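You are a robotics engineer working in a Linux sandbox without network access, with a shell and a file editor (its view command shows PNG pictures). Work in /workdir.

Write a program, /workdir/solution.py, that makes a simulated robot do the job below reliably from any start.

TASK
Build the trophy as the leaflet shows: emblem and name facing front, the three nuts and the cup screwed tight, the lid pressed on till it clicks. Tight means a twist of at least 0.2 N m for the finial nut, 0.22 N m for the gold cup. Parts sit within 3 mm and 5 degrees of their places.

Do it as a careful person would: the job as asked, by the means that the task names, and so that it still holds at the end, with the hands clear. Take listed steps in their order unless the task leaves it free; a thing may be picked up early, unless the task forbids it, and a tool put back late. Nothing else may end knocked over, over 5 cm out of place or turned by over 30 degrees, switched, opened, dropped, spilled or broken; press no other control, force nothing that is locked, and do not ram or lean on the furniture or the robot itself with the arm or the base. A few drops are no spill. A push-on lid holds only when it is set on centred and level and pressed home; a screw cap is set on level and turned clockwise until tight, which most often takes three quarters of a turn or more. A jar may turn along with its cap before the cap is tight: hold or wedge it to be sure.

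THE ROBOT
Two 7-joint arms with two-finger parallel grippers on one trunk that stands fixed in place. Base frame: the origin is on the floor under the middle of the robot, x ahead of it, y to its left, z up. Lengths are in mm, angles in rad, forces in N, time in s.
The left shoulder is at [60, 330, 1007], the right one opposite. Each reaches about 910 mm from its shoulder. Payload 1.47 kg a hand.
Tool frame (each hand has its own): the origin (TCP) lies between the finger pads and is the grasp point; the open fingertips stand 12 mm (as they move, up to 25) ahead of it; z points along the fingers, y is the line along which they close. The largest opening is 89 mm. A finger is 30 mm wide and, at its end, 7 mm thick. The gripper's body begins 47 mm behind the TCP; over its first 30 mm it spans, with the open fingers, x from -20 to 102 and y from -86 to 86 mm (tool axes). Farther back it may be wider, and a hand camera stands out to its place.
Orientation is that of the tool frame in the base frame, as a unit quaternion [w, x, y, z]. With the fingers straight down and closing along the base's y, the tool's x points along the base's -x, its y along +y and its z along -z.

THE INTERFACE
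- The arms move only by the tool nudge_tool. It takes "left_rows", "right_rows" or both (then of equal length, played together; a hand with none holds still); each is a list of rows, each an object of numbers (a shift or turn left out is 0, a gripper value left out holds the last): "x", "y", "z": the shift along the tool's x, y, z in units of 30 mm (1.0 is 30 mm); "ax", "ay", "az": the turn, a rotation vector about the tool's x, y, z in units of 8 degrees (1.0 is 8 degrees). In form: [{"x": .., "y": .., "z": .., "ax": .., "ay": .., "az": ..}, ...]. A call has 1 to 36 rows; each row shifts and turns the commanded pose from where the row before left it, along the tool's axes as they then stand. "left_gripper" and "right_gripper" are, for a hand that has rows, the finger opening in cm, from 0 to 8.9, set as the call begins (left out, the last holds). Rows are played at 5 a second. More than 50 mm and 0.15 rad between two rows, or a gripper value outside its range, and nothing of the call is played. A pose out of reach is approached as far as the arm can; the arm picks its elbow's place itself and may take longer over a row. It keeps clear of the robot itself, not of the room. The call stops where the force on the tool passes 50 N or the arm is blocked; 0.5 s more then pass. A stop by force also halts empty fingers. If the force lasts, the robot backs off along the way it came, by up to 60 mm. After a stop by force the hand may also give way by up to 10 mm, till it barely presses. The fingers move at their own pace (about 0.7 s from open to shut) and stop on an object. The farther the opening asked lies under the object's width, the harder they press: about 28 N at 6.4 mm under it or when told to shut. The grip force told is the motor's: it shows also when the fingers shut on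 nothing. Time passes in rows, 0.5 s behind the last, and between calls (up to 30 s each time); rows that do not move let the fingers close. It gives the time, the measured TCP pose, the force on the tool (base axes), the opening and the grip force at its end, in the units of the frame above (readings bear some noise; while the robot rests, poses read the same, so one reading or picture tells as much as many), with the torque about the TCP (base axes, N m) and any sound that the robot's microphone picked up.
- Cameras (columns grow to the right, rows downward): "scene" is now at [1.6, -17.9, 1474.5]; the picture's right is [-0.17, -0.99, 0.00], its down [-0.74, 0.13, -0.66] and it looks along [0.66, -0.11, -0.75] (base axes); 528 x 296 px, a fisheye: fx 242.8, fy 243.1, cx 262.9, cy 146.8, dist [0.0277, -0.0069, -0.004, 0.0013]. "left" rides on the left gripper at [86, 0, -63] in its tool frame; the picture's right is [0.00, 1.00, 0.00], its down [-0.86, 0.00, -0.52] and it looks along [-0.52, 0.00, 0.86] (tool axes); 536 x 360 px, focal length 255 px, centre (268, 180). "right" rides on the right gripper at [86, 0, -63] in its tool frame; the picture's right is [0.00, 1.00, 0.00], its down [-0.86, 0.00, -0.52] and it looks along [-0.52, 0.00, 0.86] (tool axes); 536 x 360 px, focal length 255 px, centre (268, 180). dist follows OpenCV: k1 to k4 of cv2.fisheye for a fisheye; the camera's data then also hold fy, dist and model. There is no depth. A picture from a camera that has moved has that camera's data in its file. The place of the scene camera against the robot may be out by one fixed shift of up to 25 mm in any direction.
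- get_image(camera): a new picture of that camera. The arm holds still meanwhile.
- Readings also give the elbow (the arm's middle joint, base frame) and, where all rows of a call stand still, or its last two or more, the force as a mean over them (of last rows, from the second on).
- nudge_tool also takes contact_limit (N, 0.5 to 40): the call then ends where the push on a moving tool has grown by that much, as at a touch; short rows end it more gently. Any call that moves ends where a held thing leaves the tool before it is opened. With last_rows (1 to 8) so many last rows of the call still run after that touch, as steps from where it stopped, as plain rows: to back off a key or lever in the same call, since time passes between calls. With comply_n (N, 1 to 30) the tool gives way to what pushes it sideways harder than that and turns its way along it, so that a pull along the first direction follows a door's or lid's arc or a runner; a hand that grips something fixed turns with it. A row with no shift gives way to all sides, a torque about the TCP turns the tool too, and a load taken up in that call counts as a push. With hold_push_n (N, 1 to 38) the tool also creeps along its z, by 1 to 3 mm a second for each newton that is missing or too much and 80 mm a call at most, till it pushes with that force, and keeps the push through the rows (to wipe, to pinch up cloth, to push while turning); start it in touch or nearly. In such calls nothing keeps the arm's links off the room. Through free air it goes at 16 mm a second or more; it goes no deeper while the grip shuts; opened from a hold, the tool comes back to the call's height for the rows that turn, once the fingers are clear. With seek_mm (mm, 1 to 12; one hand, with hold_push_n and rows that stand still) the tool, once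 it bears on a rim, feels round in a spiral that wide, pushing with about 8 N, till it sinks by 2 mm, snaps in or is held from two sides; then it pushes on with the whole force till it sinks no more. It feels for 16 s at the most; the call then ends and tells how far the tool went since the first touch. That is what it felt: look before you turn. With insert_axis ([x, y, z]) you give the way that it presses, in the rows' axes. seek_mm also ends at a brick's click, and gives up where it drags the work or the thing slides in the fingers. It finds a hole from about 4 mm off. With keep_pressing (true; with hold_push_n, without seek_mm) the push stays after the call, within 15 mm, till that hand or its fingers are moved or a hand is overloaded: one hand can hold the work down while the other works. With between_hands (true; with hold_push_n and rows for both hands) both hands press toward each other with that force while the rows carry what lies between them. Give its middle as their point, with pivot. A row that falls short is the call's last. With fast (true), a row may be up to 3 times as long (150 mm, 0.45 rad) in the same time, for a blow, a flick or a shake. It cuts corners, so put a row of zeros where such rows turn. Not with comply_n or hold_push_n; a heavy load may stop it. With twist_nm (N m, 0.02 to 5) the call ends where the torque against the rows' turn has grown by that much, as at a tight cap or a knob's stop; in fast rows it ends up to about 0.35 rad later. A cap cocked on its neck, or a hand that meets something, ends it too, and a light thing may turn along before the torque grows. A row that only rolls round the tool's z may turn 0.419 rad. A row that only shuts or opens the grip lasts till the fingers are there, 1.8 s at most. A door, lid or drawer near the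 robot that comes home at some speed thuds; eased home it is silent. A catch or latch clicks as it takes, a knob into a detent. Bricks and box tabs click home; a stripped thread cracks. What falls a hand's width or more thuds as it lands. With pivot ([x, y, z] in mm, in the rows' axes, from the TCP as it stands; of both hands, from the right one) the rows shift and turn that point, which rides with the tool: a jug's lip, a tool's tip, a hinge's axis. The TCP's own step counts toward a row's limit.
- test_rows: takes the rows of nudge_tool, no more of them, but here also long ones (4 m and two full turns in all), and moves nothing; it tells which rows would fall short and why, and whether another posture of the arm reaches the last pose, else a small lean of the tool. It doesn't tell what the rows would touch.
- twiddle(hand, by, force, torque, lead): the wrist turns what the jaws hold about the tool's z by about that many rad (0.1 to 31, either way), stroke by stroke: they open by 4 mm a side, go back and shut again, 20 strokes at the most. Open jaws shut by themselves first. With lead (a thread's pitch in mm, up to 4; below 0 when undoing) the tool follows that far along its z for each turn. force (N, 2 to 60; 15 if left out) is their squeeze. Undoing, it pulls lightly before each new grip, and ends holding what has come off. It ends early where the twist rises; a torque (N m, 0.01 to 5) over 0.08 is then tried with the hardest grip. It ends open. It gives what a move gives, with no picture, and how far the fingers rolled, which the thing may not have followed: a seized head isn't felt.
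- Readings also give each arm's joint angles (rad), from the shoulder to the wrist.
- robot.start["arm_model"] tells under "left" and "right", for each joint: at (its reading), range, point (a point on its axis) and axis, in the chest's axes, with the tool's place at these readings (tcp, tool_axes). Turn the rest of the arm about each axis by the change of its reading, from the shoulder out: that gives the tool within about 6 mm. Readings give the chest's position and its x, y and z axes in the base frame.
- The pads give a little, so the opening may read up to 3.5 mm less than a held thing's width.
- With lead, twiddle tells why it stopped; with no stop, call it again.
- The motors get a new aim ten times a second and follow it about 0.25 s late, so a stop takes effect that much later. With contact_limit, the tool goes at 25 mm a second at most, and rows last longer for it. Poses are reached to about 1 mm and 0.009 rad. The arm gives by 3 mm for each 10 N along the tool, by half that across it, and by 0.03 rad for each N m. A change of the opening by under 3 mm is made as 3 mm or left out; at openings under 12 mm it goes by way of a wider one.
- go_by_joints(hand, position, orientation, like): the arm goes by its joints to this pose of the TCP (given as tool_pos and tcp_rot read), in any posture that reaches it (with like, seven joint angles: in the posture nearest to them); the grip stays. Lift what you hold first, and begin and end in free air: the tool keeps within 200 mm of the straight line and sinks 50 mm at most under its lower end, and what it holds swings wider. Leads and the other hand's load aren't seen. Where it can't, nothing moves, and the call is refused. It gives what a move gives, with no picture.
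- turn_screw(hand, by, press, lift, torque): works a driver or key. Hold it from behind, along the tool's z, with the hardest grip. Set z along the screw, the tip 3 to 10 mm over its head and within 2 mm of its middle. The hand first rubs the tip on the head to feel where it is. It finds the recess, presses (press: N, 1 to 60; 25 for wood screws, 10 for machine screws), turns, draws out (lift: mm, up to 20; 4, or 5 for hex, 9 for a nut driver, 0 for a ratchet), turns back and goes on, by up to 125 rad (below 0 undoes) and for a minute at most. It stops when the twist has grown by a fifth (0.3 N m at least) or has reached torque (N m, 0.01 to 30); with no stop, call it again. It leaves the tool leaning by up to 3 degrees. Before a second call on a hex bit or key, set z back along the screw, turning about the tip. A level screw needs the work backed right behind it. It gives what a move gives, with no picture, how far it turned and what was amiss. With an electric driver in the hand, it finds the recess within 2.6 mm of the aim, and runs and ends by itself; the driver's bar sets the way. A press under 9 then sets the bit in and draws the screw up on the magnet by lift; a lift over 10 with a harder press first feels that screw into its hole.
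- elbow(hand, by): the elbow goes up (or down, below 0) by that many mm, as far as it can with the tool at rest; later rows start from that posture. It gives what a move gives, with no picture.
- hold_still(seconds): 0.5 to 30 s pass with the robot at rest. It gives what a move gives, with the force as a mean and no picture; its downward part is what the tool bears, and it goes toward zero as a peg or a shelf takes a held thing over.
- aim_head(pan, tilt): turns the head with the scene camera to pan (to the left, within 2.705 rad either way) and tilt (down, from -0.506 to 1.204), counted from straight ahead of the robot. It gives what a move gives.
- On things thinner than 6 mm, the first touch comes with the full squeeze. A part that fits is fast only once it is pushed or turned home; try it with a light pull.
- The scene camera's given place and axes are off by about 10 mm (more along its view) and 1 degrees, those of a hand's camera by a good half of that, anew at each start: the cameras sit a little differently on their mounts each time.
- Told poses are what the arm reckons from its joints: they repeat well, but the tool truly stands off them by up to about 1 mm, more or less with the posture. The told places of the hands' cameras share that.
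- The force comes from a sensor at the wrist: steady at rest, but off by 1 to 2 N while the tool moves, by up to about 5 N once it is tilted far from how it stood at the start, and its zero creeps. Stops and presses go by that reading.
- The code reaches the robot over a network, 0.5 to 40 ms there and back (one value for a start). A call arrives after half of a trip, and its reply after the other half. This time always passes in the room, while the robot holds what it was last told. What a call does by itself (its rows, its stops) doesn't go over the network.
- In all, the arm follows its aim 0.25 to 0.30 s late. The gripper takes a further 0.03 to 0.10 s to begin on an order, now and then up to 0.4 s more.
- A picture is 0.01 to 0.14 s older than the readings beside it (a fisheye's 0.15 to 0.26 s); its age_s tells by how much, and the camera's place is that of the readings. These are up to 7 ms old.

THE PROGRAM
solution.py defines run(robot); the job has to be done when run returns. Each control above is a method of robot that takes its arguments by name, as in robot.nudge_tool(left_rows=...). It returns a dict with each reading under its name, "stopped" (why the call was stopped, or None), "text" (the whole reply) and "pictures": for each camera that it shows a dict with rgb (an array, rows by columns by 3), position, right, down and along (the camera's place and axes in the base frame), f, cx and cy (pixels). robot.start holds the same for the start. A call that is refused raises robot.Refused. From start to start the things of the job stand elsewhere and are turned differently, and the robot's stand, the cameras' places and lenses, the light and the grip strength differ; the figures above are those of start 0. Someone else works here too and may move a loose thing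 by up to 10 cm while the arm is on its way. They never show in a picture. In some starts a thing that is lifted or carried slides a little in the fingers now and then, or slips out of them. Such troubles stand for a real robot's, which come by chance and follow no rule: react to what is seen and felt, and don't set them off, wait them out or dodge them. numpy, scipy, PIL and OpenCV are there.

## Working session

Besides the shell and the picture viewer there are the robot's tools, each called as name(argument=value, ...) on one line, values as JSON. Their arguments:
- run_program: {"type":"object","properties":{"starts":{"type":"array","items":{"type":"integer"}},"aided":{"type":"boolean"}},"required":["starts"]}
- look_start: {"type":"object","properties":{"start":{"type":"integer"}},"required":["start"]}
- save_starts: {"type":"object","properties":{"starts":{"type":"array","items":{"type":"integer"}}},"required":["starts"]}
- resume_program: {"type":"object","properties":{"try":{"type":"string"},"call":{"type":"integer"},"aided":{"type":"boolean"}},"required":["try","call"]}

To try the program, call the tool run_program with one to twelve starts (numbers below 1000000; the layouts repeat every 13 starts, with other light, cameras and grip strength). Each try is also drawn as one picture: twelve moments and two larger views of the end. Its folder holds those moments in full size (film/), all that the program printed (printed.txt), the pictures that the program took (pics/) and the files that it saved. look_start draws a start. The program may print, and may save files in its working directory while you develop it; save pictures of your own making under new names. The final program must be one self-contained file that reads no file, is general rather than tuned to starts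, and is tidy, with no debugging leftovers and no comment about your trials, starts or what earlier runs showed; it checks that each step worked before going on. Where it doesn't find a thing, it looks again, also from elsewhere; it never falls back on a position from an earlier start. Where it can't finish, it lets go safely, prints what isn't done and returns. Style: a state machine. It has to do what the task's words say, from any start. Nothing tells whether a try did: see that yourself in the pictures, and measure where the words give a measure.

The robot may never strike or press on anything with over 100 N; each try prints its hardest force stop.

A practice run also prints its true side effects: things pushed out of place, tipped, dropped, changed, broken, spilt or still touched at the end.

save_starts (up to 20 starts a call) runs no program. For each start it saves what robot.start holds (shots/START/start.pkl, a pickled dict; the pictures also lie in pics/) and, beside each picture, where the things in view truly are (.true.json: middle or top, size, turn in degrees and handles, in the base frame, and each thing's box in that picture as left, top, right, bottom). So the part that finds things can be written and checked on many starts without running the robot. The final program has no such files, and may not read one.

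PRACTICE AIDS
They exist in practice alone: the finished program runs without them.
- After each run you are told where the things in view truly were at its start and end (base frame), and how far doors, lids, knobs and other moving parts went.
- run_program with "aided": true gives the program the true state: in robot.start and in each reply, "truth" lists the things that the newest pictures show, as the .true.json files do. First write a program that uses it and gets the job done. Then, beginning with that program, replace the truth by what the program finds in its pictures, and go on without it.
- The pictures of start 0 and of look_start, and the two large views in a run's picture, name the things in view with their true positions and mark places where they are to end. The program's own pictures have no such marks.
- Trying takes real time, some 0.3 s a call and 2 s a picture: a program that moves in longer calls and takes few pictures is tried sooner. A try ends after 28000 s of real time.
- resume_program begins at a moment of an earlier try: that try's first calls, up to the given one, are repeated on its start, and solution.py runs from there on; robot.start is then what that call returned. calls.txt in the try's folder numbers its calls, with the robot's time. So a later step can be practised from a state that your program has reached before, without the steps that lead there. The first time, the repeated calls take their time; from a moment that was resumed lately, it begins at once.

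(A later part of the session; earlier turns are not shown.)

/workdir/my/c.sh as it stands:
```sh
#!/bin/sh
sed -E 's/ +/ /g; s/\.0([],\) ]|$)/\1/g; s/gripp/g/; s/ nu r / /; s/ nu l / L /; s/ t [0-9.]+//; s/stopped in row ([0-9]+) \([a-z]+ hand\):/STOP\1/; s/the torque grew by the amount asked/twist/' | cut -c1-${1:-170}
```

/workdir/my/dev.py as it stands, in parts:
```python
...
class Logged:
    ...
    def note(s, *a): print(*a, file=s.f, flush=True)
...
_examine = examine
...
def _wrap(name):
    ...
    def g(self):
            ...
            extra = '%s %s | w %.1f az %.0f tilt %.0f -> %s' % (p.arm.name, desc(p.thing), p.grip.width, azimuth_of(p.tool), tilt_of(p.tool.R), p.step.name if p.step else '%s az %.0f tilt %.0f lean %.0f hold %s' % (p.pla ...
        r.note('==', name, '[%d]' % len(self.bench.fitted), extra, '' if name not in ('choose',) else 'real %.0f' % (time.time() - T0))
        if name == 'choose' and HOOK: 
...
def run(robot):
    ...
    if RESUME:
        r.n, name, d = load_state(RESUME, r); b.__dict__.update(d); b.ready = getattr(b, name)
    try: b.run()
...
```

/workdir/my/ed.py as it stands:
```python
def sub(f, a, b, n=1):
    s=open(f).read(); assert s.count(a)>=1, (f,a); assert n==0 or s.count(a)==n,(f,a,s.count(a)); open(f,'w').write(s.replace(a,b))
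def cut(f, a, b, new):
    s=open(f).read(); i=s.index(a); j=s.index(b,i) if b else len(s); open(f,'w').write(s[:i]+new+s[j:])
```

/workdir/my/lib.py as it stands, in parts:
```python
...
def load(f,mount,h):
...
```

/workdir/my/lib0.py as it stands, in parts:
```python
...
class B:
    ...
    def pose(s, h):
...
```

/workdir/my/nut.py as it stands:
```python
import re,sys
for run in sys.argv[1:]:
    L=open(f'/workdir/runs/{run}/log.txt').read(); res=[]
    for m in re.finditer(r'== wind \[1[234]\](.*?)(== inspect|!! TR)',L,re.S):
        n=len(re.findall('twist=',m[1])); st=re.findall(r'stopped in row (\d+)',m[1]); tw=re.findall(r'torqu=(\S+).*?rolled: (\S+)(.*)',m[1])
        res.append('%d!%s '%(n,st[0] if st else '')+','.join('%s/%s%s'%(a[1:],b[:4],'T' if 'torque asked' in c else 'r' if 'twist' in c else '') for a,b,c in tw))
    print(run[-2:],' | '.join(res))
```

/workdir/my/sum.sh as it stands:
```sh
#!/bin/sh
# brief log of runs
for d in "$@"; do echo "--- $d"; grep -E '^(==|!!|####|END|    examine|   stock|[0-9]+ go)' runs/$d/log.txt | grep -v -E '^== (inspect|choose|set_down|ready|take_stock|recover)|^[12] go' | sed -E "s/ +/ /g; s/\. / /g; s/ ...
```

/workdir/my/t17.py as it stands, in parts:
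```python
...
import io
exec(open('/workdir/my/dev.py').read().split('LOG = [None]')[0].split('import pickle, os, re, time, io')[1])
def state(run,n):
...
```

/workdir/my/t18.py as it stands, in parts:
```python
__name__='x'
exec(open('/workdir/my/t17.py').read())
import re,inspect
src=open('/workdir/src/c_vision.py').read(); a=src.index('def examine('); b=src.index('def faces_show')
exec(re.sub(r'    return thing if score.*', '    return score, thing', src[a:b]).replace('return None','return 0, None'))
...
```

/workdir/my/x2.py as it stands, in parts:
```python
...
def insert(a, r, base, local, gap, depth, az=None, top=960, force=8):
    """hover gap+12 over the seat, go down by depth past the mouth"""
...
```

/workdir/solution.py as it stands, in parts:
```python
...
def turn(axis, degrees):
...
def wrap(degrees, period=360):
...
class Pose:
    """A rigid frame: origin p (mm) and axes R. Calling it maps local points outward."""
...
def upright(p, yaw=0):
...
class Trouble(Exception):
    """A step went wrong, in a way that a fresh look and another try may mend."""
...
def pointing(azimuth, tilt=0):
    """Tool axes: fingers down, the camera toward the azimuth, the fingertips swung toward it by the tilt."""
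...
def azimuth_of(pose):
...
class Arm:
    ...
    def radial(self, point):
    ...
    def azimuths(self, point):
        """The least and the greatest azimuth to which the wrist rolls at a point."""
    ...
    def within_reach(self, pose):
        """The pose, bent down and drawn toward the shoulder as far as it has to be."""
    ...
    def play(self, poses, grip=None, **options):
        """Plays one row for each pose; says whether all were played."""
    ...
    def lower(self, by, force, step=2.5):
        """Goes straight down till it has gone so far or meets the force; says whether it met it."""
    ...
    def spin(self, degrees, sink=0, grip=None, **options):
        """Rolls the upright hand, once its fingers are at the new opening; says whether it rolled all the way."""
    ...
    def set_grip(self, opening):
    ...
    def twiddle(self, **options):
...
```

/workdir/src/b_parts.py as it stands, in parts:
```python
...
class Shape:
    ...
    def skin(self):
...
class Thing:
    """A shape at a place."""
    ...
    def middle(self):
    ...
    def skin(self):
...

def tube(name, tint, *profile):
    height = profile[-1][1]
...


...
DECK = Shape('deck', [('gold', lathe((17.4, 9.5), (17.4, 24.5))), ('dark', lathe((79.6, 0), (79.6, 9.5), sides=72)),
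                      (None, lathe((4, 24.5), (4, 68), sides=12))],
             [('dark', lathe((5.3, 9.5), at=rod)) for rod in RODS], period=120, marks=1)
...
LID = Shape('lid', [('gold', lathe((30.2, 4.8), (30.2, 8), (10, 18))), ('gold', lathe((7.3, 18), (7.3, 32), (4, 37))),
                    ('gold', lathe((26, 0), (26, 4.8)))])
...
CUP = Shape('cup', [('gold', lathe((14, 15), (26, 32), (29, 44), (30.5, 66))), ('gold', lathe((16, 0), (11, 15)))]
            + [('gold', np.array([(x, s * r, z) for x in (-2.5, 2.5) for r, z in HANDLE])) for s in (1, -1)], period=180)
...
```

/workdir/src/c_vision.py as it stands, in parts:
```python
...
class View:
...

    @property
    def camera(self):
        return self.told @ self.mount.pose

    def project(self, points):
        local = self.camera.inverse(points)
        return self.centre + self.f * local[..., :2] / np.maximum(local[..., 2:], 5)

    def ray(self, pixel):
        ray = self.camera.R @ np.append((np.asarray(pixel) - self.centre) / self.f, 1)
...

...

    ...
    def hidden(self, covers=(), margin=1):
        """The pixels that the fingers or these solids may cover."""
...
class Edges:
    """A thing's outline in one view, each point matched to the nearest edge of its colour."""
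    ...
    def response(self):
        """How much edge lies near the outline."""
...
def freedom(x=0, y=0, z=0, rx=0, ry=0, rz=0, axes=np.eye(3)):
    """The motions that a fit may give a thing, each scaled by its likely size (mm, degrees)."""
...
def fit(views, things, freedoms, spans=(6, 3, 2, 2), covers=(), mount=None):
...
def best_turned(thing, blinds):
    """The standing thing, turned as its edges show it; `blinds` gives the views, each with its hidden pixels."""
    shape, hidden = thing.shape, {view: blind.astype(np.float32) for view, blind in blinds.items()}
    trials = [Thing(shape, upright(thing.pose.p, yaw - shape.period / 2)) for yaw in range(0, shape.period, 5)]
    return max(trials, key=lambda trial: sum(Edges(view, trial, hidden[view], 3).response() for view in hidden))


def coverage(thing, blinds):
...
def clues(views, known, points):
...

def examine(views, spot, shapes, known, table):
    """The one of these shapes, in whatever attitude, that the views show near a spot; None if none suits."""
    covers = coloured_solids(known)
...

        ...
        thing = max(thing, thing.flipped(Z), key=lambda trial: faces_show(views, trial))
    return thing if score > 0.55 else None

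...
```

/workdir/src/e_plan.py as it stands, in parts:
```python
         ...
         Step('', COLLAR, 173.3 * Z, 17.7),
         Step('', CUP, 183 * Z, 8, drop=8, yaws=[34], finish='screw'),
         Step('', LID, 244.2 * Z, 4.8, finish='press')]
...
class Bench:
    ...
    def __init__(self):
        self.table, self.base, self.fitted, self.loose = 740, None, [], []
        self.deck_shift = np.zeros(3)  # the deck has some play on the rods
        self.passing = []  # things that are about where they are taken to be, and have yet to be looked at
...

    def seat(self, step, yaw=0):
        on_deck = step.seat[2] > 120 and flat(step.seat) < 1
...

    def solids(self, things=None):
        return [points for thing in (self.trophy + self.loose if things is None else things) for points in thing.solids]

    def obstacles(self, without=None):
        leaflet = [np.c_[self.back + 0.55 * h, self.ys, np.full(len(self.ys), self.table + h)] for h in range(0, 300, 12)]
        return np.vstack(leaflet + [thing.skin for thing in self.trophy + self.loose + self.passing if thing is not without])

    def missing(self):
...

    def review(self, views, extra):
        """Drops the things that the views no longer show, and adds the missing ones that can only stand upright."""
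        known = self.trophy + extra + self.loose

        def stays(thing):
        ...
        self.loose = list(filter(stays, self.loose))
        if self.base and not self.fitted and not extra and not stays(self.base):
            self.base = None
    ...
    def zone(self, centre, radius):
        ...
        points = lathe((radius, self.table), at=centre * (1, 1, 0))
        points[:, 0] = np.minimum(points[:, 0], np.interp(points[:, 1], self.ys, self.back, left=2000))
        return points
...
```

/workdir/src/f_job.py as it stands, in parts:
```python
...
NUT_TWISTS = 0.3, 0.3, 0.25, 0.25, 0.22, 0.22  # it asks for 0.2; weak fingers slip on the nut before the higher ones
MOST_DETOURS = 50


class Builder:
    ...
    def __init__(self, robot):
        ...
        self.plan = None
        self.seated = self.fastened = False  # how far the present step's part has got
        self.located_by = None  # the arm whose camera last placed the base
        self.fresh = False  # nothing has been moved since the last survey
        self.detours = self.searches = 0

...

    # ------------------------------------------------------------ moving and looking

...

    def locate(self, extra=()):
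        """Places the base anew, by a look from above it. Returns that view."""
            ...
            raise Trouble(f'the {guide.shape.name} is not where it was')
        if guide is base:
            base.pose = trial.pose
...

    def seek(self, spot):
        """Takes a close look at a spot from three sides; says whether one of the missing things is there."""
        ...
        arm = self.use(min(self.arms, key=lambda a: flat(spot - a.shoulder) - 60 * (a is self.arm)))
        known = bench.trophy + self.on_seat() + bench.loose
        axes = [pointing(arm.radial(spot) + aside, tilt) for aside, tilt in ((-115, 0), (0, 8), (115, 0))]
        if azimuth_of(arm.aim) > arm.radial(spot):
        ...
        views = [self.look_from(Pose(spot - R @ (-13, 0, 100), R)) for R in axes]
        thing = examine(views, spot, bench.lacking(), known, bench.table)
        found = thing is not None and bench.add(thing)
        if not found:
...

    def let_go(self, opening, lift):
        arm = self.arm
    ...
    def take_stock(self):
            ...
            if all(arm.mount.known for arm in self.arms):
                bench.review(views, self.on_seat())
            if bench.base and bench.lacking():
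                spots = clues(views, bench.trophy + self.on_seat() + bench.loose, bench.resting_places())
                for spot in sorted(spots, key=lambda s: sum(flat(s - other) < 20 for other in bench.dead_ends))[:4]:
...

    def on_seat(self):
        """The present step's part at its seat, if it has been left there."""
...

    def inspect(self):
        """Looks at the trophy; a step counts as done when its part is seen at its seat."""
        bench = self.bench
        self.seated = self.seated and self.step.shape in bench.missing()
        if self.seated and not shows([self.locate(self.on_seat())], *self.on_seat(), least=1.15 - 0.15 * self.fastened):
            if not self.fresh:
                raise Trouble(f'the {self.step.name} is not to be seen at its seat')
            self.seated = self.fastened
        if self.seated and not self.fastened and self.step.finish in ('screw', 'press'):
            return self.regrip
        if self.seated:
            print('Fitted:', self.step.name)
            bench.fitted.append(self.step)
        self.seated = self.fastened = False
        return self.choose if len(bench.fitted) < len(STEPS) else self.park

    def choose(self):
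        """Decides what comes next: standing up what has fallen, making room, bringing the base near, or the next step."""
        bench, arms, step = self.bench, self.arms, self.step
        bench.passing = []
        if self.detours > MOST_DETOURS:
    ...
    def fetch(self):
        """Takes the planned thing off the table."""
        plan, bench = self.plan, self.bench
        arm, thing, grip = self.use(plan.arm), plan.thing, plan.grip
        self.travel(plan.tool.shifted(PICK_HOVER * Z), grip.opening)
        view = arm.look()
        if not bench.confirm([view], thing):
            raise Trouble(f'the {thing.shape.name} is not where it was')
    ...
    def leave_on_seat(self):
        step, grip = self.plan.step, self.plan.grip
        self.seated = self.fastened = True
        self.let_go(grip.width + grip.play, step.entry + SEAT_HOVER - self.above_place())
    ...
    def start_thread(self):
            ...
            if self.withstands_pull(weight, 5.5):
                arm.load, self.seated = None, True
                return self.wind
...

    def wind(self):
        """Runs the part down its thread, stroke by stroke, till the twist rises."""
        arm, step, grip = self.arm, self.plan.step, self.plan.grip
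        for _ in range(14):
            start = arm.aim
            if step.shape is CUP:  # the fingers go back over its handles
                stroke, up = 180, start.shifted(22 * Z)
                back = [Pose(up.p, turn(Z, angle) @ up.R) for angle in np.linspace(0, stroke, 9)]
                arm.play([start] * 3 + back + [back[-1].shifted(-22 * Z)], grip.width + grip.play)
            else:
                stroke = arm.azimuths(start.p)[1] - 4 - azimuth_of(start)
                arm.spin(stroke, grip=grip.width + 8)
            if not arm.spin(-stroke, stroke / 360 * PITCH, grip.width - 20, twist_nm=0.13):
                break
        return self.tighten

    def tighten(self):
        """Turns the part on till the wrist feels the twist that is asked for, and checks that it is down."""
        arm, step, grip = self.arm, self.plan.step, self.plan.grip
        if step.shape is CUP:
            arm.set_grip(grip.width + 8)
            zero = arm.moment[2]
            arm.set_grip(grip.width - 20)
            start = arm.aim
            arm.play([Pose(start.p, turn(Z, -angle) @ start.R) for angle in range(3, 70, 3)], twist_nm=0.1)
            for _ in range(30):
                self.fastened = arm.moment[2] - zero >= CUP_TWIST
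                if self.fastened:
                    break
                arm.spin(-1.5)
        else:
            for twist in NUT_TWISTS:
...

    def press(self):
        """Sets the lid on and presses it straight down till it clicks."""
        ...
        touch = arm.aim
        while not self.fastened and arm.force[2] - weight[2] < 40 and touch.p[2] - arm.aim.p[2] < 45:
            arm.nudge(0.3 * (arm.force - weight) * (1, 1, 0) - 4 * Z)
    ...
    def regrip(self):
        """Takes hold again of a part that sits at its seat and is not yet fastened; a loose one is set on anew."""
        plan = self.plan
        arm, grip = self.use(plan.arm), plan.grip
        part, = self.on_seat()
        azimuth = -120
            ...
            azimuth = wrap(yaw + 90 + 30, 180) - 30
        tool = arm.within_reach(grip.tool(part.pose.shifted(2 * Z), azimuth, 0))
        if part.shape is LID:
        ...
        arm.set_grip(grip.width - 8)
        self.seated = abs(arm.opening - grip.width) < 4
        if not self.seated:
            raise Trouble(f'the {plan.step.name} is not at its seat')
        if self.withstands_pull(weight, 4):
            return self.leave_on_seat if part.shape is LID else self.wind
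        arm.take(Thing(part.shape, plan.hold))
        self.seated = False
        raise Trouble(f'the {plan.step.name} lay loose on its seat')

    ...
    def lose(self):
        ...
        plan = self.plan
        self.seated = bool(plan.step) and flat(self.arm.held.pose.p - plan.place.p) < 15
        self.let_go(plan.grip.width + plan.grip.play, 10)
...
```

```bash
cd /workdir && python3 my/cup.py $(ls runs | grep -E '^02[3-9]_'); python3 my/nut.py $(ls runs | grep 029_); sed -n '/== start_thread \[17\]/,/== inspect/p' runs/029_start14/log.txt | my/c.sh 200 | head -50
```

```text
start26 first10 |wind s0.7 s0.7 s0.7 s0.7 s0.7 s0.7 S!11(w60 Mz-0.01) |tigh -.03 .03 -.05 .03 -.06 -.01 .04 -.06 -.03 .03 .02 -.04 .03 -.04 -.06 .03 -.01 .03 .02 -.02 -.01 -.04 .01 .66
start14 first12 |wind s0.9 s0.9 s0.9 s0.9 s0.9 s0.9 s0.9 S!11(w60 Mz-0.25) |tigh S!2(w60 Mz-0.2) .18 .36
start17 first10 |wind s0.8 s0.8 s0.8 s0.8 s0.8 s0.8 s0.8 S!8(w60 Mz-0.18) |tigh S!2(w60 Mz-0.12) .18 .12 .29
start18 first10 |wind s0.8 s0.8 s0.8 s0.8 s0.8 s0.8 S!11(w59 Mz-0.05) |tigh S!2(w59 Mz-0.04) .02 .02 .0 -.03 .02 .01 .01 .04 .03 .03 .04 .03 .04 .0 .05 .03 .04 .01 -.03 .04 -.01 .05 .05 .01 .04 -.03 -.04 .04 .0 .04
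start20 first10 |wind s0.8 s0.8 s0.8 s0.8 s0.8 s0.8 s0.8 S!9(w59 Mz-0.04) |tigh S!3(w59 Mz-0.1) .02 .09 .08 .25 .14 .34
start25 first10 |wind s0.8 s0.8 s0.8 s0.8 s0.8 s0.8 S!11(w58 Mz0.07) |tigh S(w58 Mz0.07) .03 -.01 -.03 .02 .05 .07 .07 .07 .02 .02 .02 .04 .07 .07 .02 .07 .07 .07 .02 .02 .02 .04 .02 .02 .04 .02 .0 .01 .06 .04
start28 first10 |wind s0.8 s0.8 s0.8 s0.8 s0.8 s0.5 s0.5 S!5(w60 Mz0.03) |tigh S!6(w60 Mz-0.02) -.03 .32
start29 first12 |wind s0.7 s0.7 s0.7 s0.7 s0.7 s0.7 s0.7 S!6(w60 Mz-0.25) |tigh S!2(w60 Mz-0.18) .34
start32 first12 |wind s0.8 s0.8 s0.8 s0.8 s0.8 s0.8 S!9(w58 Mz-0.05) |tigh S(w58 Mz-0.04) .04 .04 .05 .04 .04 .04 .05 -.02 .05 .04 .05 -.01 .04 .04 .02 .04 .04 .04 .04 .01 .05 .05 .04 -.04 .05 .05 .06 .07 .07 .58
start34 first10 |wind s0.9 s0.9 s0.9 s0.9 s0.9 s0.9 s0.9 S!9(w58 Mz-0.1) |tigh S!3(w58 Mz-0.18) .24 .22 .22 .36
start35 first10 |wind s0.7 s0.7 s0.7 s0.7 s0.7 s0.7 s0.7 S!8(w60 Mz-0.13) |tigh S!2(w60 Mz-0.23) .24 .25 .21 .32
start37 first12 |wind s0.7 s0.7 s0.7 s0.7 s0.7 s0.7 s0.7 S!6(w60 Mz-0.29) |tigh S!2(w59 Mz-0.22) .65
14 7!13 .3/0.33T | 7!13 .3/0.80T | 7!14 .3/0.99,.3/0.55T
17 7!13 .3/0.01T | 7!14 .3/0.33T | 7!14 .3/0.01T
18 7!13 .3/0.33T | 7!13 .3/0.01T | 7!13 .3/0.01T
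20 7!12 .3/0.15T | 7!14 .3/0.01T | 7!12 .3/0.99,.3/0.99,.25/0.01T
23 7!12 .3/0.15T | 6!10 .3/0.99,.3/0.99,.25/0.99,.25/0.99,.22/0.99,.22/0.99
25 7!13 .3/0.01T | 7!13 .3/0.01T | 7!14 .3/0.33T
28 7!13 .3/0.99,.3/0.99,.25/0.01T | 7!13 .3/0.99,.3/0.99,.25/0.27T | 7!14 .3/0.34T
29 7!14 .3/0.61T | 7!14 .3/0.15T | 7!14 .3/0.99,.3/0.99,.25/0.17T
32 7!8 .3/0.99,.3/0.99,.25/0.99,.25/0.52T | 7!10 .3/0.99,.3/0.15T | 7!14 .3/0.99,.3/0.97,.25/0.01T
34 7!13 .3/0.01T | 7!7 .3/0.99,.3/0.99,.25/0.17T | 7!13 .3/0.15T
35 7!12 .3/0.62T | 7!13 .3/0.99,.3/0.99,.25/0.01T | 7!14 .3/0.34T
37 7!12 .3/0.17T | 7!14 .3/0.01T | 7!14 .3/0.99,.3/0.99,.25/0.01T
== start_thread [17] 
514 rows=17 conta=4 > [635.2, -55.3, 996.2] F [-0.3, -0.2, -1.1] Mz 0.01 w 60.9 TOUCH11
515 rows=1 > [635.6, -55.3, 995.6] F [0.1, -0.3, -0.4] Mz 0.01 w 60.4 
516 rows=12 > [634.4, -56.3, 993.8] F [-4.8, -3.3, -1.3] Mz 0.05 w 60.4 
517 rows=1 > [634.4, -56.3, 993.8] F [-2.8, -2.6, -7.6] Mz 0.06 w 60.4 
518 rows=1 > [634.4, -56.3, 993.8] F [-3.6, -3, -2.6] Mz 0.05 w 60.4 
== wind [17] 
519 rows=13 g=7.78 > [635.2, -55.3, 996] F [0.9, -0.1, 0] Mz 0.01 w 77.5 
520 rows=11 twist=0.13 g=4.08 > [635, -55.3, 995.5] F [-4.2, -1.2, 1.6] Mz 0.05 w 60.9 
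521 rows=13 g=7.78 > [635.2, -55.6, 994.7] F [0.3, -0.7, -0.2] Mz 0 w 78 
522 rows=11 twist=0.13 g=4.08 > [635.1, -54.9, 995] F [-3.5, -1.7, 1.6] Mz 0.03 w 60.9 
523 rows=13 g=7.78 > [635.2, -55.1, 993.8] F [0.8, -0.6, 0.3] Mz 0 w 78 
524 rows=11 twist=0.13 g=4.08 > [635, -55, 993.8] F [-3, -1.1, 0.7] Mz 0.06 w 60.9 
525 rows=13 g=7.78 > [635.7, -55.4, 992.5] F [0.6, -0.5, -0.1] Mz 0.01 w 78 
526 rows=11 twist=0.13 g=4.08 > [634.7, -55.4, 993.3] F [-3.7, -1.3, 2.6] Mz 0.06 w 60.9 
527 rows=13 g=7.78 > [635.3, -55.5, 992.6] F [0.4, -0.3, -0.1] Mz 0.01 w 78 
528 rows=11 twist=0.13 g=4.08 > [635, -55.1, 992.2] F [-5, -1.4, 2.8] Mz 0.05 w 60.9 
529 rows=13 g=7.78 > [635.7, -56.1, 992] F [0.6, -0.5, 0] Mz 0 w 78 
530 rows=11 twist=0.13 g=4.08 > [635, -55.1, 991.5] F [-2.8, 0.3, 2.1] Mz -0.02 w 60.9 
531 rows=13 g=7.78 > [635.3, -56.2, 990.5] F [0.5, -0.6, -0.1] Mz 0.01 w 78 
532 rows=11 twist=0.13 g=4.08 > [634.8, -55.3, 989.9] F [-3, -0.4, 0.2] Mz -0.04 w 60.9 
533 rows=13 g=7.78 > [635.2, -55.6, 989.7] F [0.7, -0.1, -0.3] Mz 0 w 77.5 
534 rows=11 twist=0.13 g=4.08 > [634.9, -55.1, 989.4] F [-0.4, 1, -0.2] Mz -0.25 w 60.9 STOP11 twist
== tighten [17] 
535 rows=1 g=6.88 > [634.9, -55.1, 989.4] F [0.2, -0.8, 0.3] Mz 0 w 68.9 
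536 rows=1 g=4.08 > [634.9, -55.1, 989.6] F [0, -1.3, 1.7] Mz 0.09 w 60.9 
537 rows=23 twist=0.1 > [634.9, -55.1, 989.5] F [-1.4, -0.5, 1.4] Mz -0.2 w 60.9 STOP2 twist
538 rows=1 > [634.9, -55, 989.5] F [1.4, -0.7, 0.2] Mz 0.18 w 60.9 
539 rows=1 > [634.9, -55, 989.5] F [1.7, -0.9, 0.1] Mz 0.36 w 60.9 
540 rows=1 g=7.78 > [634.9, -55.1, 989.5] F [0.8, -0.6, 0] Mz 0 w 78 
541 rows=2 > [634.8, -55.4, 1011.6] F [0.5, -0.3, 0] Mz 0 w 78 
== inspect [17] 
```

```bash
cd /workdir && sed -n '/== wind \[17\]/,/== take_stock/p' runs/029_start18/log.txt | my/c.sh 220 | sed -n '10,30p;45,60p'; sed -n '/== press/,/== inspect/p' runs/029_start14/log.txt | my/c.sh 220 | head -40
```

```text
606 rows=13 g=7.78 > [635.7, -51.8, 989.2] F [-0.3, 0.3, -0.3] Mz -0.01 w 78 
607 rows=11 twist=0.13 g=4.08 > [635.5, -53.4, 988.8] F [-3.5, -3.2, 3.1] Mz 0.05 w 60.8 
608 rows=13 g=7.78 > [635.7, -51.6, 988.5] F [-0.4, 0.3, -0.2] Mz 0 w 78 
609 rows=11 twist=0.13 g=4.08 > [635.5, -53.1, 987.8] F [0, -2.6, 0.1] Mz 0.04 w 60.8 
610 rows=13 g=7.78 > [636, -51.8, 987.5] F [-0.5, 0.3, -0.1] Mz -0.01 w 78 
611 rows=11 twist=0.13 g=4.08 > [635.8, -51.8, 987.3] F [0.5, 2.4, 0.1] Mz -0.05 w 59.9 STOP11 twist
== tighten [17] 
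612 rows=1 g=6.88 > [636, -53.9, 987.3] F [-0.3, 0.2, 0.2] Mz -0.01 w 69.1 
613 rows=1 g=4.08 > [635.8, -53.9, 987.4] F [-0.1, 0.9, 0.2] Mz -0.04 w 59.9 
614 rows=23 twist=0.1 > [635.8, -53.9, 987.4] F [0.7, 0.9, 0.2] Mz -0.04 w 59.9 STOP2 twist
615 rows=1 > [635.8, -53.9, 987.4] F [0.2, 0.6, 0.1] Mz 0.02 w 59.9 
616 rows=1 > [635.8, -53.9, 987.3] F [-2.2, -0.2, 1.6] Mz 0.02 w 59.9 
617 rows=1 > [635.8, -53.9, 987.3] F [-2.1, 0, 0.7] Mz 0 w 59.9 
618 rows=1 > [635.7, -53.9, 987.3] F [-1, 0, 0] Mz -0.03 w 59.9 
619 rows=1 > [635.7, -53.9, 987.3] F [1.2, 0.9, 0.1] Mz 0.02 w 59.9 
620 rows=1 > [635.7, -53.9, 987.3] F [-1.4, -0.2, 2.2] Mz 0.01 w 59.9 
621 rows=1 > [635.7, -53.9, 987.3] F [-2.1, -0.6, 1.3] Mz 0.01 w 59.9 
622 rows=1 > [635.6, -53.9, 987.2] F [1.3, 0.5, 0] Mz 0.04 w 59.9 
623 rows=1 > [635.6, -53.9, 987.2] F [-2, -0.2, 1.2] Mz 0.03 w 59.9 
624 rows=1 > [635.6, -53.9, 987.2] F [1.1, 0.5, -0.1] Mz 0.03 w 59.9 
625 rows=1 > [635.6, -53.9, 987.2] F [-2.5, 0, 0.9] Mz 0.04 w 59.9 
640 rows=1 > [635.3, -53.8, 987.1] F [-4.1, -1.2, -0.1] Mz -0.03 w 59.7 
641 rows=1 > [635.2, -53.8, 987.1] F [-3.5, -0.8, 0] Mz -0.04 w 59.7 
642 rows=1 > [635.2, -53.8, 987.1] F [-5.3, -1.2, 1.2] Mz 0.04 w 59.7 
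643 rows=1 > [635.2, -53.7, 987.1] F [-4.5, -0.8, 0.1] Mz 0 w 59.7 
644 rows=1 > [635.2, -53.7, 987.1] F [-5, -1.3, 1.1] Mz 0.04 w 59.7 
645 rows=1 g=7.78 > [635.3, -53.7, 987.1] F [-0.3, 0, 0.2] Mz -0.01 w 78 
646 rows=2 > [635.4, -54.3, 1008.9] F [-0.3, 0.1, -0.2] Mz -0.01 w 78 
!! TROUBLE the cup is not screwed down tight
== recover [17] 
647 rows=1 g=8.8 > [635.4, -54.3, 1008.9] F [-0.2, 0.1, -0.3] Mz -0.01 w 88 
== take_stock [17] 
== press [18] 
553 rows=17 conta=5 > [636, -52.3, 1031.9] F [0.7, -1, 0] Mz 0.01 w 14.5 TOUCH13
554 rows=1 > [636, -52.2, 1031.9] F [0, -1.3, 4.8] Mz 0.03 w 14.5 
555 rows=1 > [636.1, -52.5, 1031.7] F [-1.3, -2.4, 9.3] Mz 0.01 w 14.5 
556 rows=1 > [635.9, -53.1, 1031.2] F [0.1, -2.1, 13] Mz 0 w 14.5 
557 rows=1 > [635.8, -53.5, 1030.9] F [-0.9, -2.3, 16.9] Mz -0.01 w 14.5 
558 rows=1 > [636.1, -53.9, 1030.7] F [-1.7, -2.9, 21.5] Mz 0.02 w 14.5 
559 rows=1 > [635.9, -54.2, 1030.4] F [-1, -3.3, 26.4] Mz 0.04 w 14.8 
560 rows=1 > [635.9, -54.4, 1030.3] F [-2.5, -4.2, 29.8] Mz 0.04 w 14.8 
561 rows=1 > [635.4, -55.6, 1029.8] F [-0.8, -3.6, 33.3] Mz 0.02 w 15.1 
562 rows=1 > [635.3, -55.6, 1029.8] F [0.5, -3, 38.1] Mz 0.08 w 15.1 
563 rows=1 > [635.2, -55.3, 1025.9] F [-2.3, -1.1, 1.9] Mz 0 w 14.5 heard: snap stops so far: 1, the hardest at 62 N STOP1 the force on the tool passed its limit at 62 N (the readings are from after the stop)
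564 rows=1 > [635.9, -54.7, 1026] F [-5.9, -5.8, 2.7] Mz 0.01 w 14.5 stops so far: 1, the hardest at 62 N
565 rows=1 g=2.46 > [635.8, -54.8, 1025.9] F [0.7, -0.9, 0.1] Mz 0.01 w 24.5 stops so far: 1, the hardest at 62 N
566 rows=2 > [636.8, -52.7, 1045.6] F [0.4, -0.5, 0] Mz 0.01 w 24.5 stops so far: 1, the hardest at 62 N
== inspect [18] 
```

```bash
cd /workdir && my/sum.sh 029_start23 | tail -32 | cut -c1-170; for s in 14 17 20 28 29 34 35 37; do grep -A0 -E "^== fetch \[17\]" runs/029_start$s/log.txt | tail -1 | cut -c1-140; done; ls runs/029_start14 | grep -v -E '^[ps][0-9]'
```

```text
 examine [900 260 753] ['nut'] -> nut [899.3 255 756.5] lean 72 top>-134 yaw -134 
 stock 740 7 fallen ['nut [899.3 255 756.5] lean 72 top>-134 yaw -134'] missing []
== fetch [13] left nut [899.3 255 756.5] lean 72 top>-134 yaw -134 | w 25.7 az -124 tilt -29 -> [ 602 -223] az -20 tilt 20 lean 20 hold [10 0 23.7] 
!! TROUBLE the nut is not where it was
598 go l posit=[590, 520, 1120] > [589.8, 521.4, 1120.4] F [-0.3, 0.6, 0.8] Mz 0.0 w 88.7 t 1182.3 
 examine [900 259 753] ['nut'] -> nut [899.8 254.9 754.8] lean 82 top>-132 yaw -132 
 stock 740 7 fallen ['nut [899.8 254.9 754.8] lean 82 top>-132 yaw -132'] missing []
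== fetch [13] left nut [899.8 254.9 754.8] lean 82 top>-132 yaw -132 | w 25.7 az 52 tilt 31 -> [740 264] az -100 tilt -20 lean 30 hold [-13 -0 23.7] 
!! TROUBLE the nut is not where it was
 examine [900 259 753] ['nut'] -> nut [899.8 255.1 754.7] lean 83 top>-133 yaw -133 
 stock 740 7 fallen ['nut [899.8 255.1 754.7] lean 83 top>-133 yaw -133'] missing []
== fetch [13] left nut [899.8 255.1 754.7] lean 83 top>-133 yaw -133 | w 25.7 az -129 tilt -31 -> [ 600 -223] az -20 tilt 20 lean 30 hold [13 -0 23.7] 
!! TROUBLE the fingers met something on their way down to the nut
 examine [904 260 754] ['nut'] -> nut [903.7 255.2 754.8] lean 82 top>-133 yaw -133 
 stock 740 7 fallen ['nut [903.7 255.2 754.8] lean 82 top>-133 yaw -133'] missing []
== fetch [13] left nut [903.7 255.2 754.8] lean 82 top>-133 yaw -133 | w 25.7 az 52 tilt 41 -> [742 276] az 80 tilt -10 lean 30 hold [-13 0 23.7] 
!! TROUBLE the nut is not where it was
723 go r posit=[590, -520, 1120] > [589.9, -519.7, 1120.4] F [-0.3, -0.6, 0.5] Mz -0.01 w 88.7 t 1392.6 
 examine [904 259 754] ['nut'] -> nut [903.3 255 756.4] lean 73 top>-134 yaw -134 
 stock 740 7 fallen ['nut [903.3 255 756.4] lean 73 top>-134 yaw -134'] missing []
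== fetch [13] left nut [903.3 255 756.4] lean 73 top>-134 yaw -134 | w 25.7 az 56 tilt 40 -> [742 274] az 80 tilt -10 lean 20 hold [-10 -0 23.7] 
!! TROUBLE the nut is not where it was
 examine [903 259 754] ['nut'] -> nut [903.8 255.3 754.7] lean 82 top>-133 yaw -133 
 stock 740 7 fallen ['nut [903.8 255.3 754.7] lean 82 top>-133 yaw -133'] missing []
== fetch [13] left nut [903.8 255.3 754.7] lean 82 top>-133 yaw -133 | w 25.7 az 52 tilt 31 -> [740 264] az -100 tilt -20 lean 30 hold [-13 -0 23.7] 
!! TROUBLE the nut is not where it was
 examine [904 259 754] ['nut'] -> nut [904 255.2 754.6] lean 83 top>-132 yaw -132 
 stock 740 7 fallen ['nut [904 255.2 754.6] lean 83 top>-132 yaw -132'] missing []
== fetch [13] left nut [904 255.2 754.6] lean 83 top>-132 yaw -132 | w 25.7 az -128 tilt -32 -> [ 600 -223] az -20 tilt 20 lean 30 hold [13 0 23.7] 
!! TROUBLE the nut is not where it was
!! CAPPED
END real 3403 cpu 97
== fetch [17] right cup [ 710.7 -510.4  773. ] lean 0 top>0 yaw 120 | w 60.8 az -120 tilt 0 -> cup 
== fetch [17] right cup [ 742.1 -284.   773. ] lean 0 top>0 yaw 80 | w 60.8 az 140 tilt 0 -> cup 
== fetch [17] right cup [ 741.4 -284.5  773. ] lean 0 top>0 yaw 20 | w 60.8 az 80 tilt 0 -> cup 
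== fetch [17] right cup [ 741.5 -269.7  773. ] lean 0 top>0 yaw 60 | w 60.8 az 120 tilt 0 -> cup 
== fetch [17] right cup [ 741.  -284.8  773.2] lean 1 top>111 yaw 100 | w 60.8 az -140 tilt -0 -> cup 
== fetch [17] right cup [ 709.9 -526.   773. ] lean 0 top>0 yaw 20 | w 60.8 az 80 tilt 0 -> cup 
== fetch [17] right cup [ 710.6 -510.4  773. ] lean 0 top>0 yaw 20 | w 60.8 az 80 tilt 0 -> cup 
== fetch [17] right cup [ 741.1 -256.5  773. ] lean 0 top>0 yaw 120 | w 60.8 az -120 tilt 0 -> cup 
calls.txt
film
film.png
log.txt
pics
printed.txt
solution.py
```

```bash
cd /workdir && cat my/tr.py; for s in 14 17 20 28 29 34 35 37; do python3 - <<EOF
import pickle,glob
f=sorted(glob.glob('runs/029_start$s/p*_*.pkl'))[-1]
pic,tr,last=pickle.load(open(f,'rb'))
print($s,[(o['name'],o['centre'],o['yaw'],o['tilt']) for o in tr if 'cup' in o['name'] or 'base' in o['name']])
EOF
done
```

```text
import pickle,glob,sys
run,a,b=sys.argv[1],int(sys.argv[2]),int(sys.argv[3]); names=sys.argv[4:] or ['trophy deck','gold cup']
last=None
for f in sorted(glob.glob(f'/workdir/runs/{run}/p[0-9]*.pkl')):
    n=int(f.split('/p')[-1][:4])
    if a<=n<=b:
        p,t,r=pickle.load(open(f,'rb')); o=[(o['name'][-4:],[int(x) for x in o['centre']],int(o['yaw']),o['tilt']) for o in t or [] if o['name'] in names]
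        if o and o!=last: print(n,f.split('_')[-1][0],o); last=o
14 [('cup stem', [635.0, -55.0, 900.0], -75.0, 0)]
17 [('cup stem', [634.0, -54.0, 900.0], -43.0, 0)]
20 [('cup stem', [635.0, -52.0, 900.0], -38.0, 0)]
28 [('cup stem', [635.0, -53.0, 900.0], -49.0, 0)]
29 [('cup stem', [632.0, -53.0, 900.0], -69.0, 0)]
34 [('cup stem', [635.0, -53.0, 900.0], -61.0, 0)]
35 [('cup stem', [635.0, -55.0, 900.0], -70.0, 0)]
37 [('cup stem', [636.0, -54.0, 900.0], -60.0, 0), ('gold cup', [636.0, -54.0, 956.0], 180.0, 0)]
```

View /workdir/runs/029_start37/film.png

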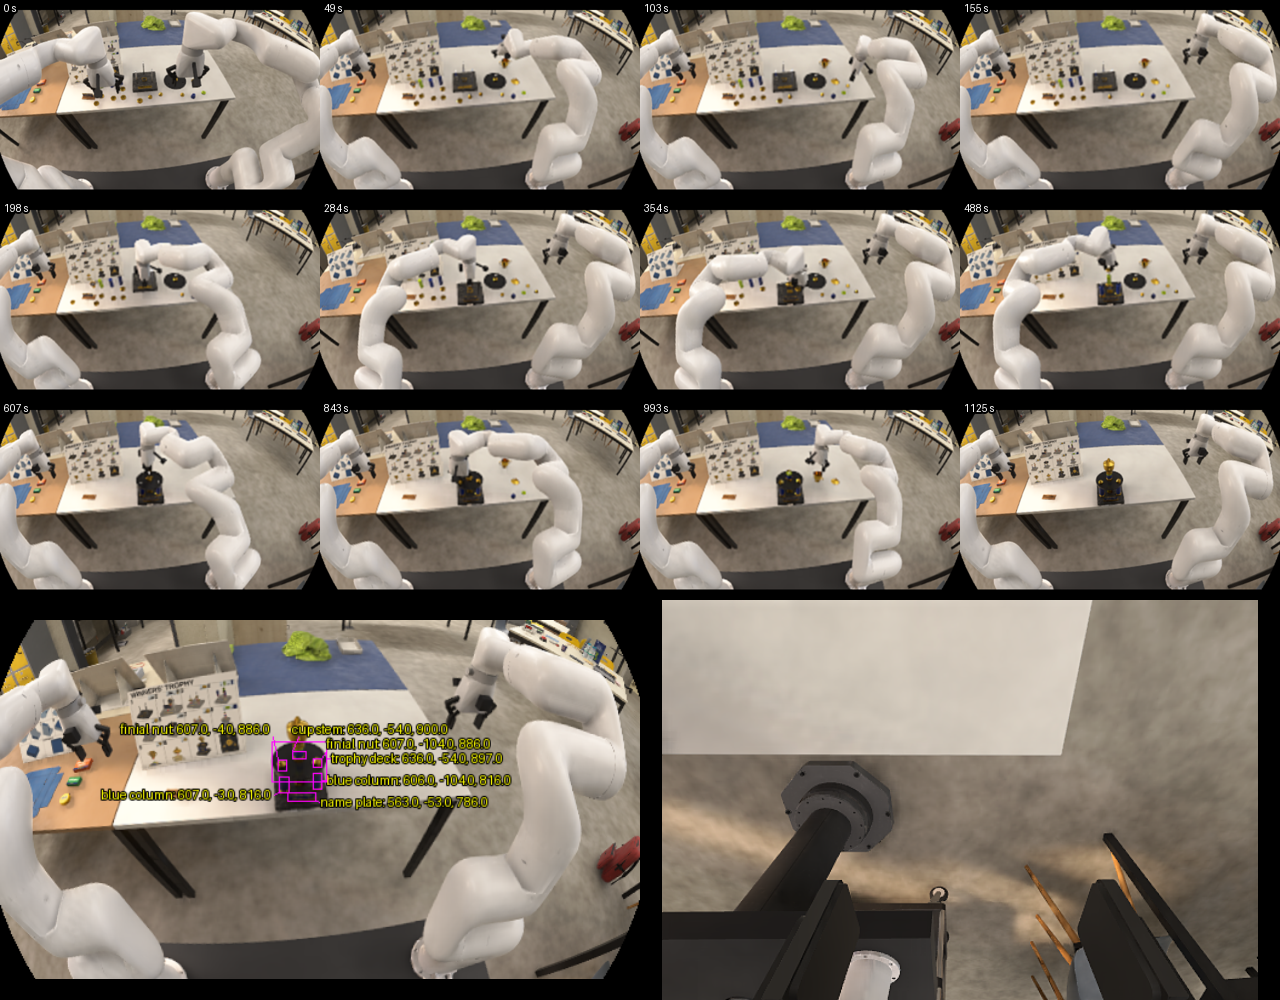

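```bash
cd /workdir && cp -r src my/src_v4 && cat > my/e40.py <<'EOF'
import sys; sys.path.insert(0,'/workdir/my')
from ed import *
import re
E,F,C='/workdir/src/e_plan.py','/workdir/src/f_job.py','/workdir/src/c_vision.py'
# --- bench knows of the part on its seat
sub(E,"""        self.deck_shift = np.zeros(3)""","""        self.seated = False  # the next step's part has been left at its seat
        self.deck_shift = np.zeros(3)""")
sub(E,"""    def seat(self, step, yaw=0):""","""    @property
    def step(self):
        return STEPS[len(self.fitted)]

    def seat(self, step, yaw=0):""")
sub(E,"""    def solids(self, things=None):""","""    @property
    def on_seat(self):
        return [Thing(self.step.shape, self.seat(self.step, self.step.yaws[0]))] if self.seated else []

    @property
    def known(self):
        return self.trophy + self.on_seat + self.loose

    def solids(self, things=None):""")
sub(E,"(self.trophy + self.loose if things is None else things)","(self.known if things is None else things)")
sub(E,"""        return np.vstack(leaflet + [thing.skin for thing in self.trophy + self.loose + self.passing if thing is not without])
""","""        handles = [way for part in self.trophy + self.on_seat if part.shape is CUP for way in all_ways_round(part, 20)]
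        things = self.known + self.passing + handles
        return np.vstack(leaflet + [thing.skin for thing in things if thing is not without])

    def depth(self, y):
        \"\"\"The x up to which the table is known to be free of the leaflet.\"\"\"
        return np.interp(y, self.ys, self.back, left=2000)
""")
sub(E,"np.interp(points[:, 1], self.ys, self.back, left=2000))","self.depth(points[:, 1]))")
sub(E,"def review(self, views, extra):","def review(self, views):")
sub(E,"known = self.trophy + extra + self.loose\n","known = self.known\n")
sub(E,"not self.fitted and not extra and","not self.fitted and not self.seated and")
sub(C,'''    shape, hidden = thing.shape, {view: blind.astype(np.float32) for view, blind in blinds.items()}
    trials = [Thing(shape, upright(thing.pose.p, yaw - shape.period / 2)) for yaw in range(0, shape.period, 5)]
    return max(trials, key=lambda trial: sum(Edges(view, trial, hidden[view], 3).response() for view in hidden))
''','''    hidden = {view: blind.astype(np.float32) for view, blind in blinds.items()}
    return max(all_ways_round(thing, 5),
               key=lambda trial: sum(Edges(view, trial, hidden[view], 3).response() for view in hidden))
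''')
sub('/workdir/src/b_parts.py','''def tube(''','''def all_ways_round(thing, step):
    """A standing thing in all the turns that can be told apart, so many degrees from one to the next."""
    period = thing.shape.period
    return [Thing(thing.shape, upright(thing.pose.p, yaw - period / 2)) for yaw in range(0, period, step)]


def tube(''')
sub(C,'''def examine(views, spot, shapes, known, table):
    """The one of these shapes, in whatever attitude, that the views show near a spot; None if none suits."""''','''def examine(views, spot, shapes, known, table, least):
    """The one of these shapes, in whatever attitude, that the views show near a spot; None if none scores enough."""''')
sub(C,"return thing if score > 0.55 else None","return thing if score > least else None")

sub(F,"MOST_DETOURS = 50\n","LID_PUSH = 44  # N\nMOST_DETOURS, MOST_STROKES = 24, 16  # for one step\n")
sub(F,"        self.seated = self.fastened = False  # how far the present step's part has got\n","        self.fastened = False  # the part that has been left at its seat needs nothing more\n")
sub(F,"self.detours = self.searches = 0","self.detours = self.searches = self.strokes = 0")
cut(F,"    @property\n    def step(self):","    # ------------------------------------------------------------ moving","")
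cut(F,"    def locate(self","        if guide is base:",'''    def locate(self):
        """Places the base anew, by a look from above it. Returns that view."""
        arm, bench = self.arm, self.bench
        base, *parts = bench.trophy + bench.on_seat
        top = max(thing.skin[:, 2].max() for thing in [base] + parts)
        guide = next((part for part in parts if part.shape is DECK), base)
        covers = bench.solids(part for part in parts if part is not guide and part.middle[2] > guide.pose.p[2])
        for aside in 0, -50, 50:
            view = self.look_from(Pose((*base.pose.p[:2], top + 60), pointing(arm.radial(base.pose.p) + aside, 17)))
            trial = Thing(guide.shape, guide.pose)
            (share, seen), = fit([view], [trial], [freedom(x=5, y=5, rz=4 * (guide is base))], (10, 6, 3, 2), covers)
            if share > 0.45 and seen > 40:
                break
        else:
            raise Trouble(f'the {guide.shape.name} is not where it was')
''')
sub(F,'''    def seek(self, spot):''','''    def look_at_seat(self):
        """Places the base anew. Returns that view, and the part at its seat, turned as the view shows it."""
        view = self.locate()
        part, = self.bench.on_seat
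        if part.shape is CUP:
            blinds = {view: view.hidden()}
            part = max(all_ways_round(part, 5), key=lambda cup: coverage(cup, blinds))
        return view, part

    def seek(self, spot):''')
sub(F,"        known = bench.trophy + self.on_seat() + bench.loose\n","")
sub(F,"        thing = examine(views, spot, bench.lacking(), known, bench.table)\n","""        least = 0.55 if spot[0] < bench.depth(spot[1]) else 0.7  # the leaflet bears pictures of the parts
        thing = examine(views, spot, bench.lacking(), bench.known, bench.table, least)
""")
sub(F,"bench.review(views, self.on_seat())","bench.review(views)")
sub(F,"clues(views, bench.trophy + self.on_seat() + bench.loose,","clues(views, bench.known,")
cut(F,"    def on_seat(self):","    def choose(self):",'''    def inspect(self):
        """Looks at the trophy; a step counts as done when its part is seen at its seat."""
        bench, step = self.bench, self.bench.step
        bench.seated = bench.seated and step.shape in bench.missing()
        if bench.seated:
            view, part = self.look_at_seat()
            if not shows([view], part, least=1.15 - 0.15 * self.fastened):
                if not self.fresh:
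                    raise Trouble(f'the {step.name} is not to be seen at its seat')
                bench.seated = self.fastened
        if bench.seated and not self.fastened and step.finish in ('screw', 'press'):
            return self.regrip
        if bench.seated:
            print('Fitted:', step.name)
            bench.fitted.append(step)
            self.detours = self.searches = 0
        bench.seated = self.fastened = False
        return self.choose if len(bench.fitted) < len(STEPS) else self.park

''')
sub(F,"bench, arms, step = self.bench, self.arms, self.step","bench, arms, step = self.bench, self.arms, self.bench.step")
sub(F,"        self.seated = self.fastened = True","        self.bench.seated = self.fastened = True")
sub(F,"arm.load, self.seated = None, True","arm.load, self.bench.seated, self.strokes = None, True, 0")
cut(F,"    def wind(self):","    def press(self):",'''    def wind(self):
        """Gives the part one stroke down its thread; once the twist rises, it is to be tightened."""
        arm, step, grip = self.arm, self.plan.step, self.plan.grip
        self.strokes += 1
        if self.strokes > MOST_STROKES:
            raise Trouble(f'the {step.name} does not get tight')
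        start, (least, most) = arm.aim, arm.azimuths(arm.aim.p)
        end = most - 195 if step.shape is CUP else least + 2
        if step.shape is not CUP:
            arm.spin(most - 4 - azimuth_of(start), grip=grip.width + 8)
        elif azimuth_of(start) < end + 10:  # the fingers go back half a turn, over its handles
            back = [Pose(start.p + 22 * Z, turn(Z, angle) @ start.R) for angle in np.linspace(0, 180, 9)]
            arm.play([start] * 3 + back, grip.width + grip.play)
            if arm.lower(22, 5, 5.5):
                raise Trouble('the fingers do not get down beside the cup')
        stroke = azimuth_of(arm.aim) - end
        return self.wind if arm.spin(-stroke, stroke / 360 * PITCH, grip.width - 20, twist_nm=0.13) else self.tighten

    def tighten(self):
        """Turns the part on till the wrist feels the twist that is asked for, and checks that it is down."""
        arm, step, grip = self.arm, self.plan.step, self.plan.grip
        if not (self.twist_cup() if step.shape is CUP else self.twist_nut()):
            return self.wind
        height = self.above_place()
        self.let_go(grip.width + grip.play, step.entry + SEAT_HOVER)
        if height > 4:
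            raise Trouble(f'the {step.name} has stuck above its seat')
        self.fastened = True
        return self.inspect

''')
sub(F,'''    def let_go(self, opening, lift):''','''    def twist_cup(self):
        """Turns the cup a little further, in small steps; says whether it got tight."""
        arm, width = self.arm, self.plan.grip.width
        arm.set_grip(width + 8)
        zero = arm.moment[2]
        arm.set_grip(width - 20)
        for _ in range(20):
            arm.spin(-1.5)
            if arm.moment[2] - zero >= CUP_TWIST:
                return True
        return False

    def twist_nut(self):
        """Turns a nut further with the hardest grip; says whether it got tight."""
        for twist in NUT_TWISTS:
            self.arm.twiddle(by=1, force=25, torque=twist, lead=PITCH)
            if 'torque asked for' in self.arm.stopped:
                return True
        return False

    def let_go(self, opening, lift):''')
sub(F,"weight[2] < 40 and","weight[2] < LID_PUSH and")
cut(F,"        plan = self.plan\n        arm, grip = self.use(plan.arm), plan.grip\n        part, = self.on_seat()","        tool = arm.within_reach(grip.tool(part",'''        plan, bench = self.plan, self.bench
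        arm, grip = self.use(plan.arm), plan.grip
        _, part = self.look_at_seat()
        azimuth = wrap(part.pose.yaw + 90 - 30, 180) + 30 if part.shape is CUP else -120
''')
sub(F,"""        self.seated = abs(arm.opening - grip.width) < 4
        if not self.seated:""","""        bench.seated = abs(arm.opening - grip.width) < 4
        if not bench.seated:""")
sub(F,"""            return self.leave_on_seat if part.shape is LID else self.wind""","""            self.strokes = 0
            return self.leave_on_seat if part.shape is LID else self.wind""")
sub(F,"        self.seated = False\n        raise","        bench.seated = False\n        raise")
sub(F,"self.seated = bool(plan.step)","self.bench.seated = bool(plan.step)")
sub(E,"yaws=[34]","yaws=[113]")
D='/workdir/my/dev.py'
sub(D,"def examine(views, spot, shapes, known, table):\n    t = _examine(views, spot, shapes, known, table)","def examine(views, spot, shapes, known, table, least):\n    t = _examine(views, spot, shapes, known, table, least)")
sub(D,"        r.note('==', name,","        if name != 'wind' or not self.strokes: r.note('==', name,")
sub(D,"b.__dict__.update(d);","b.__dict__.update(d); b.bench.__dict__.setdefault('seated', d.get('seated')); b.detours = 0;")
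EOF
python3 my/e40.py && grep -n "self\.seated\|self\.step\b\|on_seat" src/f_job.py; my/build.sh my/dev.py; python3 -m pyflakes solution.py 2>&1 | head; for s in 18 25 32 23 14; do grep -n -E "^== (offer|choose) \[(17|13)\]" runs/029_start$s/log.txt | head -5; ls runs/029_start$s | grep -E 's0(4|5|6).*(offer|choose|tighten)' | tail -12 | tr '\n' ' '; echo; done
```

```text
80:        base, *parts = bench.trophy + bench.on_seat
104:        part, = self.bench.on_seat
353:    def leave_on_seat(self):
363:        return self.leave_on_seat
380:        return self.leave_on_seat
441:        return self.leave_on_seat
463:            return self.leave_on_seat if part.shape is LID else self.wind
python3.13: No module named pyflakes
634:== choose [13]  real 1809
643:== offer [13]  
768:== choose [17]  real 2627
792:== choose [17]  real 2667
801:== offer [17]  
s0494_tighten.pkl s0500_choose.pkl s0506_offer.pkl s0527_tighten.pkl s0532_choose.pkl s0538_offer.pkl s0550_choose.pkl s0556_offer.pkl s0565_choose.pkl s0583_choose.pkl s0589_offer.pkl s0611_tighten.pkl 
446:== choose [13]  real 1619
455:== offer [13]  
577:== choose [17]  real 2416
654:== choose [17]  real 2564
666:== offer [17]  
s0405_offer.pkl s0413_choose.pkl s0476_choose.pkl s0484_offer.pkl s0508_tighten.pkl 
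529:== choose [13]  real 2135
538:== offer [13]  
668:== choose [17]  real 3206
692:== choose [17]  real 3256
701:== offer [17]  
s0419_tighten.pkl s0426_choose.pkl s0432_offer.pkl s0454_tighten.pkl s0461_choose.pkl s0467_offer.pkl s0478_choose.pkl s0484_offer.pkl s0494_choose.pkl s0512_choose.pkl s0518_offer.pkl s0541_tighten.pkl 
655:== choose [13]  real 1869
664:== offer [13]  
734:== choose [13]  real 2888
779:== choose [13]  real 2962
826:== choose [13]  real 3032
s0442_offer.pkl s0452_choose.pkl s0458_offer.pkl s0479_tighten.pkl s0484_choose.pkl s0490_offer.pkl s0510_tighten.pkl s0550_choose.pkl s0586_choose.pkl s0624_choose.pkl s0660_choose.pkl s0698_choose.pkl 
531:== choose [13]  real 1835
540:== offer [13]  
667:== choose [17]  real 2770
691:== choose [17]  real 2820
700:== offer [17]  
s0424_offer.pkl s0446_tighten.pkl s0452_choose.pkl s0458_offer.pkl s0469_choose.pkl s0475_offer.pkl s0484_choose.pkl s0502_choose.pkl s0508_offer.pkl s0534_tighten.pkl s0543_choose.pkl s0549_offer.pkl 
```

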